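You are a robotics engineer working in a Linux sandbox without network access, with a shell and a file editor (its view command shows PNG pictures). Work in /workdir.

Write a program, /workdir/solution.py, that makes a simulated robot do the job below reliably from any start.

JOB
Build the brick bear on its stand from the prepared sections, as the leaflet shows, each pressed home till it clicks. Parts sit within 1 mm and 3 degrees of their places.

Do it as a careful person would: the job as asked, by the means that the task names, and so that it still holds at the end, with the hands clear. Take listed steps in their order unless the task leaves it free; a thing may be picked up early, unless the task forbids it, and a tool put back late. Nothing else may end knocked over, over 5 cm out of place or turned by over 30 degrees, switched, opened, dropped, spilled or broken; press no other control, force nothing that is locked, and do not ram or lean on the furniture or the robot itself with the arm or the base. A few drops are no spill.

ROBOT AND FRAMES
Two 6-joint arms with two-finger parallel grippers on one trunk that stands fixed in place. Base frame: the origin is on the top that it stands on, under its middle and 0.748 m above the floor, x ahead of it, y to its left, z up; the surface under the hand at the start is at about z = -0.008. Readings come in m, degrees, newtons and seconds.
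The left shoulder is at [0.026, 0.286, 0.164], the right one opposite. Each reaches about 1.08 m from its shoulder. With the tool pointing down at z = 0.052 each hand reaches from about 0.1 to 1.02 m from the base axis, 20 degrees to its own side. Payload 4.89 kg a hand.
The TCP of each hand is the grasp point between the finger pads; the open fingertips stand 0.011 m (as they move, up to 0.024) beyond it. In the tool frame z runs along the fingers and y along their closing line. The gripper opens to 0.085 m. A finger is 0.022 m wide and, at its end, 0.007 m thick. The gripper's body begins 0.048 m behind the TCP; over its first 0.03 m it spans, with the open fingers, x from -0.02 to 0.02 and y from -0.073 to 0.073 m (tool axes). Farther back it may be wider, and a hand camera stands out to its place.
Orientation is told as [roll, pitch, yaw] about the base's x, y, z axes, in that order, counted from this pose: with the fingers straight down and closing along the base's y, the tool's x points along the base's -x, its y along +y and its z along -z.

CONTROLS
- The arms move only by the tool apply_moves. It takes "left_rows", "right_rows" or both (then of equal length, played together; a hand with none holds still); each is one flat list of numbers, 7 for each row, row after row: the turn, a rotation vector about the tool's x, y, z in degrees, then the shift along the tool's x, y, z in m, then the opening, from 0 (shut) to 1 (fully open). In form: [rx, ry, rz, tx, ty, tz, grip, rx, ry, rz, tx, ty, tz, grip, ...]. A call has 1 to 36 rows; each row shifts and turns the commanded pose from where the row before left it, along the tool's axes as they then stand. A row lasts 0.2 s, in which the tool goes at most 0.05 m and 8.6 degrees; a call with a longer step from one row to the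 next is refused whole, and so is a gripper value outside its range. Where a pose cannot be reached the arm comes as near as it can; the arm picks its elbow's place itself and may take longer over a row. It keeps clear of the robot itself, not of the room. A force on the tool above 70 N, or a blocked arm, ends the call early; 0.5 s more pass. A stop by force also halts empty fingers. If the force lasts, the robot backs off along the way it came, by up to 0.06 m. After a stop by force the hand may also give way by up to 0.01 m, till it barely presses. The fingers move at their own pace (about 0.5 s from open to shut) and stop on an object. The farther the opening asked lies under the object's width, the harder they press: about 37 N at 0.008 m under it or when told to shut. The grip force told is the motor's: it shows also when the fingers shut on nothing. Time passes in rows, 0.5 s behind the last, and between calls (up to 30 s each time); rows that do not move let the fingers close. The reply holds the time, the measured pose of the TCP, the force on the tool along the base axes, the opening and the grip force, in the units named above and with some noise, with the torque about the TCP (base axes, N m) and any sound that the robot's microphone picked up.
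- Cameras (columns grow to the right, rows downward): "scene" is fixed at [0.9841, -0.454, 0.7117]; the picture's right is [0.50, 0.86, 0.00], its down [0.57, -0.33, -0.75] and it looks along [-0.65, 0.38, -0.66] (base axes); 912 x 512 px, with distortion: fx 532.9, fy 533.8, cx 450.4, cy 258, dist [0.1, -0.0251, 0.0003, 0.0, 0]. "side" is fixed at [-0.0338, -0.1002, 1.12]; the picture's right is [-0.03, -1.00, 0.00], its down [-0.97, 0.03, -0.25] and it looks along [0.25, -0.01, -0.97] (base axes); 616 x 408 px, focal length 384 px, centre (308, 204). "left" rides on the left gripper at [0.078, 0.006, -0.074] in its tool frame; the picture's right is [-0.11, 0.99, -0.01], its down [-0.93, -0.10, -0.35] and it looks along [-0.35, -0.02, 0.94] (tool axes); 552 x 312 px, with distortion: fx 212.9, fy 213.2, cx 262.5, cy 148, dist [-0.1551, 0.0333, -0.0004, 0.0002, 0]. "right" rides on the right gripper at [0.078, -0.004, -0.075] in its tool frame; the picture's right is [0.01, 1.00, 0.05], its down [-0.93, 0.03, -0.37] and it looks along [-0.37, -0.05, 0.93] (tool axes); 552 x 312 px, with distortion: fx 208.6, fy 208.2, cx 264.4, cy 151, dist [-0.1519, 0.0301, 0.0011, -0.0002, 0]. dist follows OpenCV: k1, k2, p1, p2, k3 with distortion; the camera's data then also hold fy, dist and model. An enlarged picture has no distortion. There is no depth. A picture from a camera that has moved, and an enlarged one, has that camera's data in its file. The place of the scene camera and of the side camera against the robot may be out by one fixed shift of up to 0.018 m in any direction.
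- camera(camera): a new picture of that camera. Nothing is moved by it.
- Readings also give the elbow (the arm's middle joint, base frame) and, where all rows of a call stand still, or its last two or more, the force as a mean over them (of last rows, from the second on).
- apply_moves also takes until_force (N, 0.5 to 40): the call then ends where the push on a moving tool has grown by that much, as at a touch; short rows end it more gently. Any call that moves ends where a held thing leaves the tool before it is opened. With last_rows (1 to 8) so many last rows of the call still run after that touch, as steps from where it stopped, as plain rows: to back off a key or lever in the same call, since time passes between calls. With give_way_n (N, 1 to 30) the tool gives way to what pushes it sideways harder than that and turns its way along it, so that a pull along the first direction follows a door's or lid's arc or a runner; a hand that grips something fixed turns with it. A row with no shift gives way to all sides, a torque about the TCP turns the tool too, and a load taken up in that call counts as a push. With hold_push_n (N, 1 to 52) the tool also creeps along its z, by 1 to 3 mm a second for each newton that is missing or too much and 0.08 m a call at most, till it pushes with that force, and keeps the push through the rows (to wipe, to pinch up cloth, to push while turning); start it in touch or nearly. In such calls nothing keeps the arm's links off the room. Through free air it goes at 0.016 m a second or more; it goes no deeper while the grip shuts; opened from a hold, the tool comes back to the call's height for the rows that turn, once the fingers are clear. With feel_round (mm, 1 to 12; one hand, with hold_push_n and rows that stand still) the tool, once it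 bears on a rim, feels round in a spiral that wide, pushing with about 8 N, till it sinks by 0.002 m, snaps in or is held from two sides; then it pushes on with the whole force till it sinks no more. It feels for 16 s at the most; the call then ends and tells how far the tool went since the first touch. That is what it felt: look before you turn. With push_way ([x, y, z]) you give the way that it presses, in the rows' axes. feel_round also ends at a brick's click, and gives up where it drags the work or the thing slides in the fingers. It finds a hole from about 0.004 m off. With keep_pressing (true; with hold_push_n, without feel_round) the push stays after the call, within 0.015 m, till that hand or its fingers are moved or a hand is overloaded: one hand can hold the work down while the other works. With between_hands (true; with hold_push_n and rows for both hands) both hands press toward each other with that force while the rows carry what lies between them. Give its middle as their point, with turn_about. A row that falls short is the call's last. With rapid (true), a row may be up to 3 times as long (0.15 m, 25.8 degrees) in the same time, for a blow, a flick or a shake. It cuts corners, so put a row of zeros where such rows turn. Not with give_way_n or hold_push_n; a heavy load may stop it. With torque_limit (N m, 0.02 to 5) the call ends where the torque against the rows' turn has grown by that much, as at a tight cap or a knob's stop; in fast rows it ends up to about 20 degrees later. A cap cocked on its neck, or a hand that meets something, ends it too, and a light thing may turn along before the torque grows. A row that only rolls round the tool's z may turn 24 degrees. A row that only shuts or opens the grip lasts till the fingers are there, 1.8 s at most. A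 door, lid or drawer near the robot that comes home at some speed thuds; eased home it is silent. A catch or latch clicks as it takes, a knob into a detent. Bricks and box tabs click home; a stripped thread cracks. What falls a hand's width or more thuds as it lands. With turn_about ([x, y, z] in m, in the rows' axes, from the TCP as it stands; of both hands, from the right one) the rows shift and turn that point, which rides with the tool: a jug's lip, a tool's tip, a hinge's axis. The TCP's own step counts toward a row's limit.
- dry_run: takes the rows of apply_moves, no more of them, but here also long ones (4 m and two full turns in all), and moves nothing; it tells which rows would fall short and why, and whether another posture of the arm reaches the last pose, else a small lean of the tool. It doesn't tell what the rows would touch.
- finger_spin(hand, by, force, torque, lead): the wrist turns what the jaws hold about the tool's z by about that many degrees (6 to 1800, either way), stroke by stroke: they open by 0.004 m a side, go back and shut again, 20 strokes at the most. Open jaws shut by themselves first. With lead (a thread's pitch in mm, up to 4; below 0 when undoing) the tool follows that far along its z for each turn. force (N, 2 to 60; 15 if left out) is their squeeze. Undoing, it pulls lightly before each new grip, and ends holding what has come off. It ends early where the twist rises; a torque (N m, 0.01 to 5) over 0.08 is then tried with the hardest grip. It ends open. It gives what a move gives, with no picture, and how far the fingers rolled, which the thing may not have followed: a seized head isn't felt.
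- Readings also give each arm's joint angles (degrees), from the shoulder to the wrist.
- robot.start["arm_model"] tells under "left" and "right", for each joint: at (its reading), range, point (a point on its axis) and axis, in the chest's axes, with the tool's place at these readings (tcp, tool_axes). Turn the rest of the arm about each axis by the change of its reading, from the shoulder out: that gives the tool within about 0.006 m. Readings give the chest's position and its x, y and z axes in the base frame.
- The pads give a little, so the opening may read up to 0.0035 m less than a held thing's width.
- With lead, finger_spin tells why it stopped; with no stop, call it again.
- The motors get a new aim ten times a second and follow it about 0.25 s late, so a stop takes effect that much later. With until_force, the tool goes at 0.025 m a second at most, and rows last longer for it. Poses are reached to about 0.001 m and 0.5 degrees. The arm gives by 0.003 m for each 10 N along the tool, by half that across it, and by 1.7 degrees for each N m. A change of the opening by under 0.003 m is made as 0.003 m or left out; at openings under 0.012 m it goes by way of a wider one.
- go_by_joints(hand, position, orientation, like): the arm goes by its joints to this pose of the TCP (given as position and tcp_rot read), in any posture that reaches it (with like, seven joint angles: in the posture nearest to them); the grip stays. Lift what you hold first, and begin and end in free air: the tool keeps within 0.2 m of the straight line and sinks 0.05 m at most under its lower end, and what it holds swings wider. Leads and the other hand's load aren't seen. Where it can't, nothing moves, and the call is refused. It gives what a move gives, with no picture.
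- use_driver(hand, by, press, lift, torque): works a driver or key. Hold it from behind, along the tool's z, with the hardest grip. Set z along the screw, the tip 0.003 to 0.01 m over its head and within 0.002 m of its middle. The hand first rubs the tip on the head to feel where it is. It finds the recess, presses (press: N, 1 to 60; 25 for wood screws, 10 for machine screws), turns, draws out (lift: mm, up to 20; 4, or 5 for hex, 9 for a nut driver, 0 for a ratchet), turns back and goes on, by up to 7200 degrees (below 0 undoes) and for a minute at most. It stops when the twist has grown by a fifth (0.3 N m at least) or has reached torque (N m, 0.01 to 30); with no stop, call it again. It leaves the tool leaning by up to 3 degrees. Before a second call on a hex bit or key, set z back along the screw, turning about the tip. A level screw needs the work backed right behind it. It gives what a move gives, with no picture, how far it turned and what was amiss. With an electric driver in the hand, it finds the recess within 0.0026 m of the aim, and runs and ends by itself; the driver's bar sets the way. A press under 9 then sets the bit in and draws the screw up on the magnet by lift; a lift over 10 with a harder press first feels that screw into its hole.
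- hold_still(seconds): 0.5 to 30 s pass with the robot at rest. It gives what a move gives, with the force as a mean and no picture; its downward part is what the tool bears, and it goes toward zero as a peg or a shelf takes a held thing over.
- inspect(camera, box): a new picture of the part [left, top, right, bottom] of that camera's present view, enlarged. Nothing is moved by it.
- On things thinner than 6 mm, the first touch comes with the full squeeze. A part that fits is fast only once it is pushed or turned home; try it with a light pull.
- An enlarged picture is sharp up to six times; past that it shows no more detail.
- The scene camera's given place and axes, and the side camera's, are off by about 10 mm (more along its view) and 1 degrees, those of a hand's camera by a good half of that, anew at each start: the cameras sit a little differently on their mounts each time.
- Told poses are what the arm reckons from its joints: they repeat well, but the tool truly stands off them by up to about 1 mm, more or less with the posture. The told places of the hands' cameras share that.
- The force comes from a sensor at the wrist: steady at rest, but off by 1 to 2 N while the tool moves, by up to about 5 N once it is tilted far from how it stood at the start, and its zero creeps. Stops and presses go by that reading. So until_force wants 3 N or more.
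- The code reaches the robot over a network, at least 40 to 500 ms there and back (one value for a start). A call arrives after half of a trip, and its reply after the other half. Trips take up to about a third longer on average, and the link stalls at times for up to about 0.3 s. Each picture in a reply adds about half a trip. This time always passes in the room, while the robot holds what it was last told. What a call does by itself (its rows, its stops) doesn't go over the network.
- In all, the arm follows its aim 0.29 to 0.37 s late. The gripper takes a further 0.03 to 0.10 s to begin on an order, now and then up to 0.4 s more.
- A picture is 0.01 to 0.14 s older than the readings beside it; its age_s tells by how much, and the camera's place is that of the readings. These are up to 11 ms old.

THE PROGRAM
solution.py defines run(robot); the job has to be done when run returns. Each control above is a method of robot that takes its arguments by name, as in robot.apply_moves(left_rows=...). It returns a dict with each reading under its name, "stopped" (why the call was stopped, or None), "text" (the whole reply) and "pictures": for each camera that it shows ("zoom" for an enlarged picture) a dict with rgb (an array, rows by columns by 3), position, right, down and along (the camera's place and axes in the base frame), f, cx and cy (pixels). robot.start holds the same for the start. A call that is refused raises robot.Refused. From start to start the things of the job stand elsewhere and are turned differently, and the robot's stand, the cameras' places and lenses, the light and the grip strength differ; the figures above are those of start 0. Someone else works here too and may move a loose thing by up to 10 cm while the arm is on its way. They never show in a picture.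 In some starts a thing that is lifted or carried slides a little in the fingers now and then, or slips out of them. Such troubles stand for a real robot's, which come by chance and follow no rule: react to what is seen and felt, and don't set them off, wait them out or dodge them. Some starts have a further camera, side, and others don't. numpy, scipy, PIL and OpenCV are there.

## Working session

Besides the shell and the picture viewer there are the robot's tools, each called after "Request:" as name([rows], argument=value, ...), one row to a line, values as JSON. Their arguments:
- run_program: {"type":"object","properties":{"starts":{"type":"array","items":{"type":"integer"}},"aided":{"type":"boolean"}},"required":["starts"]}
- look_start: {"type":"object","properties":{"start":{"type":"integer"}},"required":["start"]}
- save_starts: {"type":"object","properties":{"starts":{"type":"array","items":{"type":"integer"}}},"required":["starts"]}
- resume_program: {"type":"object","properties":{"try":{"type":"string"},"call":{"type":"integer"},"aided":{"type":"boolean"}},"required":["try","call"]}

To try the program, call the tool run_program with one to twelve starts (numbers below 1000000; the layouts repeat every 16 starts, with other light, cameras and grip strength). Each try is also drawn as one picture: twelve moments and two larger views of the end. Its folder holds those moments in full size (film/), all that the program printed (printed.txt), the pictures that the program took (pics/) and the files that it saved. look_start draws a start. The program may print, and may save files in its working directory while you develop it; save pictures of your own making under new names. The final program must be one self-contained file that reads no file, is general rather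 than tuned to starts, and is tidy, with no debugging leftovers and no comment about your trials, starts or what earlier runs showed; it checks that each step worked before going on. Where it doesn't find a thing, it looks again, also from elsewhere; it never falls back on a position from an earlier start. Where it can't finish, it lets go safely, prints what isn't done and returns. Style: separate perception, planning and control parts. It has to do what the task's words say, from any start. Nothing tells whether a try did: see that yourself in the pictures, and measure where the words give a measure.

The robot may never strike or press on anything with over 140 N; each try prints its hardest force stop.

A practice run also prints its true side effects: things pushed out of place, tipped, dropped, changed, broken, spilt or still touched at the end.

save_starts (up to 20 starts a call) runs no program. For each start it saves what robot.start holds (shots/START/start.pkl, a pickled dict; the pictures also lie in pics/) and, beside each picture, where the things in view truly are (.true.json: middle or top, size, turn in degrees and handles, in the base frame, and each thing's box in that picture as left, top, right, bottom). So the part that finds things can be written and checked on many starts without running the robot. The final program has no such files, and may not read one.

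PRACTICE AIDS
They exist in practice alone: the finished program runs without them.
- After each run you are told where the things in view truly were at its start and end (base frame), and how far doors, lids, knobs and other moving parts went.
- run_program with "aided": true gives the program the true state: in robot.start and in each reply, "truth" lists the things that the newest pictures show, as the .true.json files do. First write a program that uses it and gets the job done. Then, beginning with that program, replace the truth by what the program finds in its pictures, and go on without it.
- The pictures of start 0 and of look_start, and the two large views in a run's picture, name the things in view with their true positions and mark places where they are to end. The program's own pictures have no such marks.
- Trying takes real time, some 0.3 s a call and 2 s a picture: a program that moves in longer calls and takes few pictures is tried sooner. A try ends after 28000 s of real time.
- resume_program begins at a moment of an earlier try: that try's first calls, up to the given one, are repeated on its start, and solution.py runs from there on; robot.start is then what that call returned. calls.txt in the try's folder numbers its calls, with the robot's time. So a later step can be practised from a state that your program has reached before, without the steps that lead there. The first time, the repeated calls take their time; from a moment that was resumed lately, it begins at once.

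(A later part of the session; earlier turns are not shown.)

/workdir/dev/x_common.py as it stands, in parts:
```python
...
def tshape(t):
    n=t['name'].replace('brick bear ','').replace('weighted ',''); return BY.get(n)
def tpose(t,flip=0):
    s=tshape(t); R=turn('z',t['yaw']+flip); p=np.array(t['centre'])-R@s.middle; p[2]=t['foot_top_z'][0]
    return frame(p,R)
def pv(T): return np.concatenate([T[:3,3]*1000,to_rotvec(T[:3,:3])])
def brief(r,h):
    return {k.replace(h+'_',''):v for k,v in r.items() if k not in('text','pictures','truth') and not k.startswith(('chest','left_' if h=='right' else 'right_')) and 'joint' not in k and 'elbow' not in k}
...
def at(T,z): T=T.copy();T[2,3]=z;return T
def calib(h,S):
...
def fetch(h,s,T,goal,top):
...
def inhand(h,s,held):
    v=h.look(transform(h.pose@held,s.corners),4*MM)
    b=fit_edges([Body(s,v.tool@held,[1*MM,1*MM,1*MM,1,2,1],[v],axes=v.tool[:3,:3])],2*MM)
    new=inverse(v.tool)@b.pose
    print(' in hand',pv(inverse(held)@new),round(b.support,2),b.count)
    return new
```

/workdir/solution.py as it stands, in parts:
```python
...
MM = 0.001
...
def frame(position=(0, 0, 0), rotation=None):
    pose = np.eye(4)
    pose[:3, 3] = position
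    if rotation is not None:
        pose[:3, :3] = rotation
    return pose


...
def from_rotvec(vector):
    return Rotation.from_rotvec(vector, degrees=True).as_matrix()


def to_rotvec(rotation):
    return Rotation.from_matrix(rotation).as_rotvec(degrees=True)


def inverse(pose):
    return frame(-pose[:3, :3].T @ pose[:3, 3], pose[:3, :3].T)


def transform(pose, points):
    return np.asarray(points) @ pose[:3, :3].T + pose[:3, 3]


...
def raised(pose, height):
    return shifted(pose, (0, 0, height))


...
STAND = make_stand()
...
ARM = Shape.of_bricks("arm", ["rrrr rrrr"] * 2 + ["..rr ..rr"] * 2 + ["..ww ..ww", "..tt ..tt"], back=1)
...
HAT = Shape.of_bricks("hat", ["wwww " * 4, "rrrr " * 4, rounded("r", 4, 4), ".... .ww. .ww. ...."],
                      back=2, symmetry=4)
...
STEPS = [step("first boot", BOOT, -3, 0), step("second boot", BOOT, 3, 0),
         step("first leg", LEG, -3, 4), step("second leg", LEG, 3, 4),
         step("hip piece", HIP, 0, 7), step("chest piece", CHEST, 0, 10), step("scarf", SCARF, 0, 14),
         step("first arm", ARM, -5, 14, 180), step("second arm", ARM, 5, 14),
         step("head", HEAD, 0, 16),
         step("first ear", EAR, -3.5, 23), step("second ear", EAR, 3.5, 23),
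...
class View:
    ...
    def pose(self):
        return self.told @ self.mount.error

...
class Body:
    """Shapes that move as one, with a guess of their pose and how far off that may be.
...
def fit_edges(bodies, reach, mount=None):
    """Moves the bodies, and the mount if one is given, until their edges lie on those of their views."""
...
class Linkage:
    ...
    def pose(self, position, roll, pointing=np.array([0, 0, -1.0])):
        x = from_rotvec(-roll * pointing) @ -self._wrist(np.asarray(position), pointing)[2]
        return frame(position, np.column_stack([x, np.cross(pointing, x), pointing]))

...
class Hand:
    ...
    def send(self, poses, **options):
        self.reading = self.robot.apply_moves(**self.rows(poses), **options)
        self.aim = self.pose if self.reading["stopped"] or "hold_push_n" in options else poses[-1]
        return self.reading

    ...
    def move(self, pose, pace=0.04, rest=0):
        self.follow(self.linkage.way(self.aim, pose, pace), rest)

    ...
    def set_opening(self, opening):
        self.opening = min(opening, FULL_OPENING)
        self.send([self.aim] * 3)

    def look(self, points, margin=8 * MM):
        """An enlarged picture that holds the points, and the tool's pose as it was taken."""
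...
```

```bash
cd /workdir
cat > dev/x3.py <<'E'
def hover(h,P,heights=(16,11,7,3.5)):
    fix=np.zeros(3); spin=np.zeros(3)
    for z in heights:
        Q=raised(P,z*MM)
        A=frame(Q[:3,3]+fix,from_rotvec(spin)@Q[:3,:3])
        h.move(A,0.02,rest=1)
        e=Q[:3,3]-h.pose[:3,3]; e[2]=0; fix+=0.8*e
        w=to_rotvec(Q[:3,:3]@h.pose[:3,:3].T); spin+=0.6*w
        log('   hover',z,e[:2]*1000,w)
def log(*a): print(*a,file=open('log.txt','a'))
def run(robot):
    global print
    import builtins
    print=lambda *a,file=None: builtins.print(*a,file=open('log.txt','a'))
    L,Rr=Hand(robot,'left'),Hand(robot,'right')
    TT=[(tshape(t),tpose(t)) for t in robot.start['truth'] if tshape(t)]
    for h,y in ((L,.75),(Rr,-.3)):
        h.move(at(h.aim,.35)); h.move(h.linkage.pose([.4,y,.35],0))
    L.move(L.linkage.pose([-.1,.85,.35],0))
    h=Rr
    S=calib(h,TT[0][1])
    members=[(STAND,np.eye(4))]
    for st in STEPS:
        i=[k for k,(s,T) in enumerate(TT) if s is st.shape][0]; s,T=TT.pop(i)
        top=S[2,3]+max(p[2,3]+m.high[2] for m,p in members)
        held=fetch(h,s,T,S@st.place,max(top+0.06,0.1))
        held=inhand(h,s,held)
        P=S@st.place@inverse(held)
        up=top-(S@st.place)[2,3]
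        h.move(at(h.aim,max(P[2,3]+up+0.03,0.12)))
        V=raised(P,up+0.02)@frame([-0.05,0,0])
        h.move(at(V,h.aim[2,3]));h.move(V,rest=3)
        held=inhand(h,s,held)
        mem=[(m,p) for m,p in members if p[2,3]+m.high[2]>st.place[2,3]-0.015]
        v=h.look(np.vstack([transform(S@p,m.corners) for m,p in mem])); v.screens.append((s.boxes+[[-MM],[2*MM]],v.tool@held))
        b=fit_edges([Body(mem,S,[2*MM,2*MM,.5*MM,.1,.1,2],[v],pivot=st.place[:3,3])],2*MM); print(' bear',pv(inverse(S@st.place)@b.pose@st.place),round(b.support,2),b.count)
        P=b.pose@st.place@inverse(held)
        h.move(raised(P,up+0.02),0.02)
        hover(h,P,np.array([16,11,7,3.5])+(19.2 if s is HAT else 12.8 if s is ARM else 0))
        f0=h.force
        if s in (HAT,ARM):
            for k in range(7 if s is HAT else 5):
                h.send([raised(h.aim,-3*MM)]*3); print('   down',pv(inverse(P)@h.pose),(h.force-f0)@P[:3,:3])
                if (h.force-f0)[2]>4: break
        else:
            h.send([raised(h.aim,-3*MM)]*3); print('   down',pv(inverse(P)@h.pose),(h.force-f0)@P[:3,:3])
        r=h.send([h.aim]*10,hold_push_n=25,feel_round=2)
        print('  press',pv(inverse(P)@h.pose),brief(r,h.side))
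        h.set_opening(h.width+8*MM); h.move(raised(h.aim,0.06),0.02,rest=3); h.aim=h.pose
        v=h.look(transform(S@st.place,s.corners),15*MM)
        v.screens+=[(m.boxes,b.pose@p) for m,p in members]
        c=fit_edges([Body(s,b.pose@st.place,[2*MM,2*MM,2*MM,2,2,2],[v])],2*MM); print('  placed',pv(inverse(b.pose@st.place)@c.pose),round(c.support,2))
        members.append((s,st.place))
E
cat src/*.py dev/x_common.py dev/x3.py > solution.py
```

```text
(no output)
```

Request:
run_program(starts=[7], aided=true)

```text
start 7: the program crashed; ended at 272 s after 184 calls; force stops 0; side effects: none; picture: runs/010_start7/film.png
truly, at the start (base frame, m): weighted stand middle [0.318, 0.004, 0.005], turned -103.0 degrees; brick bear boot middle [0.217, 0.172, 0.009], turned 62.0 degrees; brick bear boot middle [0.393, 0.238, 0.009], turned 8.0 degrees; brick bear leg middle [0.338, 0.352, 0.006], turned -145.0 degrees; brick bear leg middle [0.438, -0.152, 0.006], turned -23.0 degrees; brick bear hip piece middle [0.309, -0.29, 0.006], turned -47.0 degrees; brick bear chest piece middle [0.503, 0.141, 0.009], turned -67.0 degrees; brick bear scarf middle [0.251, -0.138, 0.003], turned 43.0 degrees; brick bear arm middle [0.256, 0.449, 0.015], turned -103.0 degrees; brick bear arm middle [0.281, 0.169, 0.015], turned 144.0 degrees; brick bear head middle [0.44, -0.036, 0.019], turned 125.0 degrees; brick bear ear middle [0.429, 0.082, 0.005], turned -3.0 degrees; brick bear ear middle [0.514, -0.276, 0.005], turned 21.0 degrees; brick bear hat middle [0.347, -0.178, 0.009], turned -81.0 degrees; leaflet middle [0.656, -0.01, 0.125], turned -93.0 degrees
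truly, at the end (base frame, m): weighted stand middle [0.317, 0.003, 0.005], turned -103.0 degrees; brick bear boot middle [0.315, 0.028, 0.025], turned -103.0 degrees; brick bear boot middle [0.304, -0.018, 0.025], turned -103.0 degrees; brick bear leg middle [0.323, 0.027, 0.048], turned -103.0 degrees; brick bear leg middle [0.312, -0.02, 0.048], turned 77.0 degrees; brick bear hip piece middle [0.317, 0.003, 0.067], turned -103.0 degrees; brick bear chest piece middle [0.317, 0.003, 0.089], turned -103.0 degrees; brick bear scarf middle [0.313, 0.004, 0.109], turned -103.0 degrees; brick bear arm middle [0.256, 0.449, 0.015], turned -103.0 degrees; brick bear arm middle [0.281, 0.169, 0.015], turned 144.0 degrees; brick bear head middle [0.44, -0.036, 0.019], turned 125.0 degrees; brick bear ear middle [0.429, 0.082, 0.005], turned -3.0 degrees; brick bear ear middle [0.514, -0.276, 0.005], turned 21.0 degrees; brick bear hat middle [0.347, -0.178, 0.009], turned -81.0 degrees
Traceback (most recent call last):
  File "solution.py", line 701, in run
    held=fetch(h,s,T,S@st.place,max(top+0.06,0.1))
  File "solution.py", line 659, in fetch
    h.move(at(h.aim,top)); h.opening=FULL_OPENING; h.move(at(T@G,top)); h.move(at(T@G,0.09),rest=3)
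                                                   ~~~~~~^^^^^^^^^^^^^
  File "solution.py", line 598, in move
    self.follow(self.linkage.way(self.aim, pose, pace), rest)
    ~~~~~~~~~~~^^^^^^^^^^^^^^^^^^^^^^^^^^^^^^^^^^^^^^^^^^^^^^
  File "solution.py", line 591, in follow
    raise Setback(f"the {self.side} arm was stopped: {self.reading['stopped']}")
<run_path>.Setback: the right arm was stopped: stopped in row 13 (left hand): the arm was blocked (arm near the other arm); the commanded pose is now the measured one
```

```bash
cd /workdir; grep -v hover runs/010_start7/log.txt | cut -c1-420 | head -60
```

```text
mount [-2.75  0.81 -3.32  0.39 -0.26 -0.19] 0.8158014199246213
boot seen [-1.45 -0.31 -0.23  0.01 -0.01  0.36] 0.85
 width 0.0476 0.048
 in hand [ 0.39 -0.27 -0.38 -0.02 -0.46  0.14] 0.74 121
 in hand [-0.02 -0.05 -0.11 -0.34  1.02 -0.24] 0.81 120
 bear [-0.22 -0.28  0.01  0.01 -0.03  0.09] 0.93 195
   down [-0.04 -0.85 -1.35  0.11  0.1   0.21] [-1.95 -1.07 -4.89]
  press [-0.11  0.08  0.46  0.21  0.4   0.21] {'stopped': 'stopped in row 10 (right hand): it sank and bears again, or is held from two sides; the commanded pose is now the measured one', 'time': 59.3, 'position': [0.3148, 0.0297, 0.036], 'tcp_rot': [0.2, -0.2, -103.2], 'ft_force': [-0.5, -0.6, 1.1], 'mean force': [-1.14, -0.56, 8.96], 'ft_torque': [0.04, -0.01, -0.03], 'gripper_width': 0.0476, 'grip_force': 36.0, 't
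  placed [ 0.21 -0.01 -0.47 -0.07 -0.26  0.03] 0.85
boot seen [-0.37 -0.09 -0.02 -0.01  0.   -0.18] 0.83
 width 0.0476 0.048
 in hand [ 0.07  0.1  -0.74 -0.03 -0.59 -0.02] 0.86 116
 in hand [-0.14  0.01 -0.09  0.12  1.   -0.  ] 0.83 116
 bear [ 0.39 -0.01  0.03 -0.01  0.    0.07] 0.83 280
   down [ 0.24 -0.39 -1.6   0.05  0.28 -0.09] [ 0.12  0.39 -3.7 ]
  press [-0.05  0.18  0.8  -0.15 -0.32  0.01] {'stopped': 'stopped in row 10 (right hand): it sank and bears again, or is held from two sides; the commanded pose is now the measured one', 'time': 99.0, 'position': [0.3034, -0.0179, 0.0361], 'tcp_rot': [0.2, 0.1, 76.9], 'ft_force': [0.0, -0.7, 2.0], 'mean force': [-1.53, -0.61, 11.22], 'ft_torque': [-0.05, 0.11, -0.02], 'gripper_width': 0.0476, 'grip_force': 35.5, 'th
  placed [ 0.11 -0.17 -0.7   0.09  0.31  0.18] 0.85
leg seen [ 0.7   0.12  0.05 -0.    0.01 -0.21] 0.87
 width 0.0317 0.032
 in hand [-0.51  0.19 -0.51  0.08  0.4   0.16] 0.82 59
 in hand [-0.3  -0.03 -0.33  0.    0.12 -0.04] 0.82 59
 bear [ 0.13 -0.02 -0.27 -0.   -0.01 -0.04] 0.82 182
   down [-0.3  -1.22 -1.78 -0.17 -0.15  0.05] [ 0.86  0.84 -4.89]
  press [ 0.3   0.07 -0.17 -0.17 -0.45  0.05] {'stopped': 'stopped in row 10 (right hand): it sank and bears again, or is held from two sides; the commanded pose is now the measured one', 'time': 129.9, 'position': [0.322, 0.0263, 0.0649], 'tcp_rot': [0.2, 0.1, 76.6], 'ft_force': [0.2, 0.2, 1.2], 'mean force': [0.14, -1.02, 8.41], 'ft_torque': [-0.01, 0.06, 0.01], 'gripper_width': 0.0317, 'grip_force': 36.1, 'the rig
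  placed [ 0.35 -0.31  0.15 -0.35  0.11  0.1 ] 0.93
leg seen [ 1.09  0.26  0.13 -0.    0.01 -0.04] 0.91
 width 0.0317 0.032
 in hand [ 0.08  0.2  -0.75  0.02  0.44 -0.09] 0.85 59
 in hand [-0.17 -0.05 -0.25 -0.01 -0.    0.05] 0.86 59
 bear [ 0.74 -0.21 -0.24  0.   -0.    0.17] 0.77 283
   down [-0.45  0.01 -1.17 -0.14 -0.16 -0.18] [-0.77  0.18 -1.71]
  press [-0.2   0.25  0.13 -0.34 -0.46 -0.18] {'stopped': 'stopped in row 10 (right hand): it sank and bears again, or is held from two sides; the commanded pose is now the measured one', 'time': 163.0, 'position': [0.3108, -0.0198, 0.0648], 'tcp_rot': [0.3, 0.0, 77.2], 'ft_force': [0.7, 0.2, 0.6], 'mean force': [-1.58, -1.01, 10.26], 'ft_torque': [0.01, 0.02, -0.06], 'gripper_width': 0.0317, 'grip_force': 35.0, 'the
  placed [ 0.19 -0.42  0.36 -0.36  0.19  0.11] 0.89
hip piece seen [-0.53  0.03 -0.61 -0.   -0.01 -0.22] 0.78
 width 0.0476 0.048
 in hand [-0.55  0.21  0.15 -0.03 -0.33 -0.  ] 0.78 144
 in hand [-0.13 -0.07 -0.26 -0.1   0.44  0.07] 0.83 144
 bear [ 0.44 -0.19 -0.04 -0.    0.    0.24] 0.83 95
   down [ 0.89  0.34 -1.31  0.13 -0.03 -0.32] [ 0.68 -0.16 -1.3 ]
  press [ 0.46 -0.17 -0.01  0.22  0.17  0.68] {'stopped': 'stopped in row 10 (right hand): it sank and bears again, or is held from two sides; the commanded pose is now the measured one', 'time': 200.1, 'position': [0.3164, 0.0024, 0.0809], 'tcp_rot': [-0.4, 0.3, 76.3], 'ft_force': [0.6, 0.8, -1.4], 'mean force': [0.44, 1.09, 7.32], 'ft_torque': [0.14, -0.01, 0.1], 'gripper_width': 0.0476, 'grip_force': 35.6, 'the ri
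  placed [ 0.65  0.1  -0.21  0.06 -0.19 -0.63] 0.87
chest piece seen [ 1.06 -0.85 -0.49 -0.01  0.02 -0.17] 0.92
 width 0.0481 0.048
 in hand [-0.18  0.14 -0.66 -0.18  0.25 -0.22] 0.89 137
 in hand [ 0.05  0.01  0.03 -0.03 -0.03 -0.04] 0.82 137
 bear [ 1.26 -0.12 -0.04  0.   -0.   -0.38] 0.92 73
   down [ 0.1   0.06 -1.69 -0.16 -0.04 -0.11] [ 1.68  0.92 -4.1 ]
  press [-0.58 -0.18  0.31 -0.26  0.16 -0.21] {'stopped': 'stopped in row 10 (right hand): it sank and bears again, or is held from two sides; the commanded pose is now the measured one', 'time': 230.1, 'position': [0.3166, 0.0032, 0.1003], 'tcp_rot': [0.0, 0.4, 76.9], 'ft_force': [-0.1, 0.2, 1.3], 'mean force': [-1.01, -0.97, 9.59], 'ft_torque': [-0.04, 0.01, -0.07], 'gripper_width': 0.0481, 'grip_force': 35.3, 'the
  placed [-0.05  0.   -0.54 -0.29 -0.31  0.27] 0.87
scarf seen [-0.61 -0.4  -0.33  0.    0.    0.55] 0.87
 width 0.0476 0.048
 in hand [0.15 0.99 0.37 0.23 0.27 0.04] 0.86 103
 in hand [ 0.03  0.01  0.01 -0.01  0.02  0.  ] 0.88 103
 bear [ 1.17 -0.22 -0.14 -0.   -0.   -0.09] 0.86 145
   down [-0.1  -0.07 -0.99 -0.31 -0.08 -0.11] [ 0.08 -1.07 -5.09]
  press [ 0.38 -0.18 -0.19 -0.71 -0.88 -0.51] {'stopped': 'stopped in row 10 (right hand): it sank and bears again, or is held from two sides; the commanded pose is now the measured one', 'time': 264.4, 'position': [0.3152, 0.0032, 0.1255], 'tcp_rot': [0.4, -0.7, -12.8], 'ft_force': [0.0, -0.7, 2.7], 'mean force': [-0.59, -2.1, 8.32], 'ft_torque': [-0.03, 0.09, -0.05], 'gripper_width': 0.0476, 'grip_force': 35.7, 'th
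  placed [ 0.12 -0.19  0.3   0.19  0.71  0.53] 0.9
```

```bash
cd /workdir && ls && cat src/a_geom.py src/b_model.py
```

```text
dev
pics
runs
shots
solution.py
src
start0
t1.py
t1.txt
"""Builds the brick bear on its stand with two arms and their hand cameras.

The file has five parts: geometry, the model of the bear, perception, planning and control.
Lengths are in metres, angles in degrees, and poses are 4 x 4 matrices in the base frame.
"""
import itertools
from dataclasses import dataclass

import cv2
import numpy as np
from scipy.spatial import ConvexHull
from scipy.spatial.transform import Rotation

MM = 0.001


# ======================================================================================
# Geometry
# ======================================================================================

def frame(position=(0, 0, 0), rotation=None):
    pose = np.eye(4)
    pose[:3, 3] = position
    if rotation is not None:
        pose[:3, :3] = rotation
    return pose


def turn(axis, angle):
    return Rotation.from_euler(axis, angle, degrees=True).as_matrix()


def from_rotvec(vector):
    return Rotation.from_rotvec(vector, degrees=True).as_matrix()


def to_rotvec(rotation):
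    return Rotation.from_matrix(rotation).as_rotvec(degrees=True)


def inverse(pose):
    return frame(-pose[:3, :3].T @ pose[:3, 3], pose[:3, :3].T)


def transform(pose, points):
    return np.asarray(points) @ pose[:3, :3].T + pose[:3, 3]


def shifted(pose, shift):
    return frame(pose[:3, 3] + shift, pose[:3, :3])


def raised(pose, height):
    return shifted(pose, (0, 0, height))


def wrap(angle):
    return (angle + 180.0) % 360.0 - 180.0


def yaw_of(pose):
    return np.degrees(np.arctan2(pose[1, 0], pose[0, 0]))


def tilt_of(pose):
    return np.degrees(np.arccos(np.clip(pose[2, 2], -1, 1)))


def unit(vectors):
    return vectors / np.maximum(np.linalg.norm(vectors, axis=-1, keepdims=True), 1e-12)


def gap(a, b):
    """The distance and the angle between two poses."""
    return np.linalg.norm(a[:3, 3] - b[:3, 3]), np.linalg.norm(to_rotvec(a[:3, :3].T @ b[:3, :3]))


def box_corners(boxes):
    """The corners of boxes that are given as (low corner, high corner)."""
    return np.array([corner for box in boxes for corner in itertools.product(*np.transpose(box))])


def blocked(points, eye, boxes):
    """Which of the points are hidden from the eye by one of the boxes."""
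    ray = eye - points
    ray = np.where(np.abs(ray) < 1e-9, 1e-9, ray)[:, None]
    a = (boxes[None, :, 0] - points[:, None]) / ray
    b = (boxes[None, :, 1] - points[:, None]) / ray
    enter = np.maximum(np.minimum(a, b).max(axis=2), 0)
    leave = np.minimum(np.maximum(a, b).min(axis=2), 1)
    return (leave > enter).any(axis=1)


# ======================================================================================
# The bear, as the leaflet shows it
# ======================================================================================

PITCH, COURSE, STUD_HEIGHT, STUD_RADIUS = 8 * MM, 6.4 * MM, 1.7 * MM, 2.4 * MM
COLOURS = ".wrbgtnkop"  # none, white, red, blue, green, tan, brown, black, orange, pink


class Shape:
    """A solid of coloured cells. Its front faces -y and its origin lies in its underside."""

    def __init__(self, name, cells, lines, symmetry=1, bevel=0.15 * MM, studs=()):
        self.name, self.symmetry, self.sharp = name, symmetry, bevel < 0.25 * MM
        self.cells, self.lines = cells, lines
        self.low = np.array([line[0] for line in lines])
        self.high = np.array([line[-1] for line in lines])
        self.middle = (self.low + self.high) / 2
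        self.radius = np.linalg.norm(self.high - self.low) / 2
        self.boxes = self._boxes()
        self.corners = np.unique(box_corners(self.boxes), axis=0)
        self.faces, self.face_normals, self.face_colours = map(np.array, zip(*self._faces(studs)))
        points, self.tangents, self.sides, self.side_colours, self.convex = map(
            np.array, zip(*self._edges(), *self._stud_rims(studs)))
        outward = self.sides.sum(axis=1)
        self.points = points - outward * np.where(self.convex, bevel, 0.0)[:, None]
        self.probes = points + 0.2 * MM * outward

    @classmethod
    def of_bricks(cls, name, courses, back, symmetry=1):
        """Courses run from the bottom up and their rows from the back (at y = back studs) to the front."""
        cells = np.array([[[COLOURS.index(c) for c in row] for row in course.split()[::-1]]
                          for course in courses]).T
        nx, ny, nz = cells.shape
        lines = [(np.arange(nx + 1) - nx / 2) * PITCH, (np.arange(ny + 1) - ny + back) * PITCH,
                 np.arange(nz + 1) * COURSE]
        return cls(name, cells, lines, symmetry)

    def _colour(self, index):
        inside = all(0 <= i < n for i, n in zip(index, self.cells.shape))
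        return self.cells[tuple(index)] if inside else 0

    def _node(self, index):
        return np.array([line[i] for line, i in zip(self.lines, index)])

    def _boxes(self):
        left, boxes = self.cells > 0, []
        while left.any():
            low = np.argwhere(left)[0]
            high = low + 1
            for axis in (2, 1, 0):
                while high[axis] < left.shape[axis]:
                    high[axis] += 1
                    if not self.cells[tuple(map(slice, low, high))].all():
                        high[axis] -= 1
                        break
            left[tuple(map(slice, low, high))] = False
            boxes.append((self._node(low), self._node(high)))
        return np.array(boxes)

    def _faces(self, studs):
        step = np.eye(3, dtype=int)
        for index, axis, sign in itertools.product(np.argwhere(self.cells), range(3), (-1, 1)):
            if not self._colour(index + sign * step[axis]):
                base, u, v = index + (sign > 0) * step[axis], step[axis - 1], step[axis - 2]
                yield [self._node(base + d) for d in (0, u, u + v, v)], sign * step[axis], self._colour(index)
        for stud in studs:
            square = np.array([(-1, -1, 0), (1, -1, 0), (1, 1, 0), (-1, 1, 0)]) * 0.9 * STUD_RADIUS
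            yield stud + square, step[2], COLOURS.index("o")

    def _edges(self):
        """Points on every crease and colour border, with the two faces that meet there."""
        step = np.eye(3, dtype=int)
        for axis in range(3):
            u, v = step[axis - 1], step[axis - 2]
            ring = [0 * u, -u, -u - v, -v]
            for node in map(np.array, np.ndindex(*(self.cells.shape + u + v))):
                colours = [self._colour(node + d) for d in ring]
                faces = [(ring[j % 4] - ring[i], colours[i]) for i in range(4) for j in (i - 1, i + 1)
                         if colours[i] and not colours[j % 4]]
                if len(faces) != 2:
                    continue
                normals, face_colours = zip(*faces)
                if (normals[0] == normals[1]).all() and face_colours[0] == face_colours[1]:
                    continue
                a, b = self._node(node), self._node(node + step[axis])
                count = int(np.linalg.norm(b - a) / (2.6 * MM))
                for k in range(count):
                    yield (a + (b - a) * (k + 0.5) / count, step[axis], normals, face_colours,
                           np.count_nonzero(colours) == 1)

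    @staticmethod
    def _stud_rims(studs):
        for stud, angle in itertools.product(studs, range(0, 360, 45)):
            radial, tangent, up = turn("z", angle).T
            yield stud + STUD_RADIUS * radial, tangent, (up, up), (COLOURS.index("o"), COLOURS.index("w")), False


def rounded(colour, width, depth, front=None):
    """A course without its four corner cells, with a front row of its own if one is given."""
    end = "." + colour * (width - 2) + "."
    return " ".join([end] + [colour * width] * (depth - 2) + [front or end])


def make_stand():
    cells = np.full((3, 3, 1), COLOURS.index("w"))
    cells[1, 1, 0] = COLOURS.index("r")
    lines = [np.array(line) * MM for line in ((-64, -24, 24, 64), (-48, -46, -38, 48), (0, 16))]
    studs = [np.array((x, y, 16.8)) * MM for x in (-28, -20, 20, 28) for y in (-4, 4)]
    return Shape("stand", cells, lines, bevel=0.35 * MM, studs=studs)


STAND = make_stand()
BOOT = Shape.of_bricks("boot", ["wwww " * 5 + ".ww.", "rrrr " * 5 + ".rr.",
                                "rrrr " * 4 + "rwwr ....", "rrrr " * 4 + ".... ...."], back=2)
LEG = Shape.of_bricks("leg", [rounded("b", 4, 4)] * 3, back=2, symmetry=4)
HIP = Shape.of_bricks("hip piece", [rounded("b", 10, 6)] * 2 + [rounded("k", 10, 6, ".kkkookkk.")], back=3)
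CHEST = Shape.of_bricks("chest piece", [rounded("r", 10, 6), rounded("r", 10, 6, ".rrrwwrrr.")] * 2, back=3)
SCARF = Shape.of_bricks("scarf", [rounded("g", 6, 6) + " ...gg.", rounded("g", 6, 6) + " ......"], back=3)
ARM = Shape.of_bricks("arm", ["rrrr rrrr"] * 2 + ["..rr ..rr"] * 2 + ["..ww ..ww", "..tt ..tt"], back=1)
HEAD = Shape.of_bricks("head", ["..tttt.. " + ".tttttt. " * 4 + "..tttt.. ........",
                                rounded("t", 8, 6, ".twwwwt.") + " ........",
                                rounded("t", 8, 6, ".twwwwt.") + " ...ww...",
                                rounded("t", 8, 6) + " ...kk...",
                                rounded("t", 8, 6, ".tkttkt.") + " ........",
                                rounded("t", 8, 6) + " ........",
                                "........ " + rounded("t", 8, 4) + " ........ ........"], back=3)
EAR = Shape.of_bricks("ear", ["nnn nnn", "npn npn", "nnn nnn"], back=1, symmetry=2)
HAT = Shape.of_bricks("hat", ["wwww " * 4, "rrrr " * 4, rounded("r", 4, 4), ".... .ww. .ww. ...."],
                      back=2, symmetry=4)


@dataclass(eq=False)
class Step:
    """One section and its place on the stand."""
    name: str
    shape: Shape
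    place: np.ndarray


def step(name, shape, studs_right, course, yaw=0):
    return Step(name, shape, frame((studs_right * PITCH, 0, STAND.high[2] + course * COURSE), turn("z", yaw)))


STEPS = [step("first boot", BOOT, -3, 0), step("second boot", BOOT, 3, 0),
         step("first leg", LEG, -3, 4), step("second leg", LEG, 3, 4),
         step("hip piece", HIP, 0, 7), step("chest piece", CHEST, 0, 10), step("scarf", SCARF, 0, 14),
         step("first arm", ARM, -5, 14, 180), step("second arm", ARM, 5, 14),
         step("head", HEAD, 0, 16),
         step("first ear", EAR, -3.5, 23), step("second ear", EAR, 3.5, 23),
         step("hat", HAT, 0, 23)]
SHAPES = [STAND, BOOT, LEG, HIP, CHEST, SCARF, ARM, HEAD, EAR, HAT]
```

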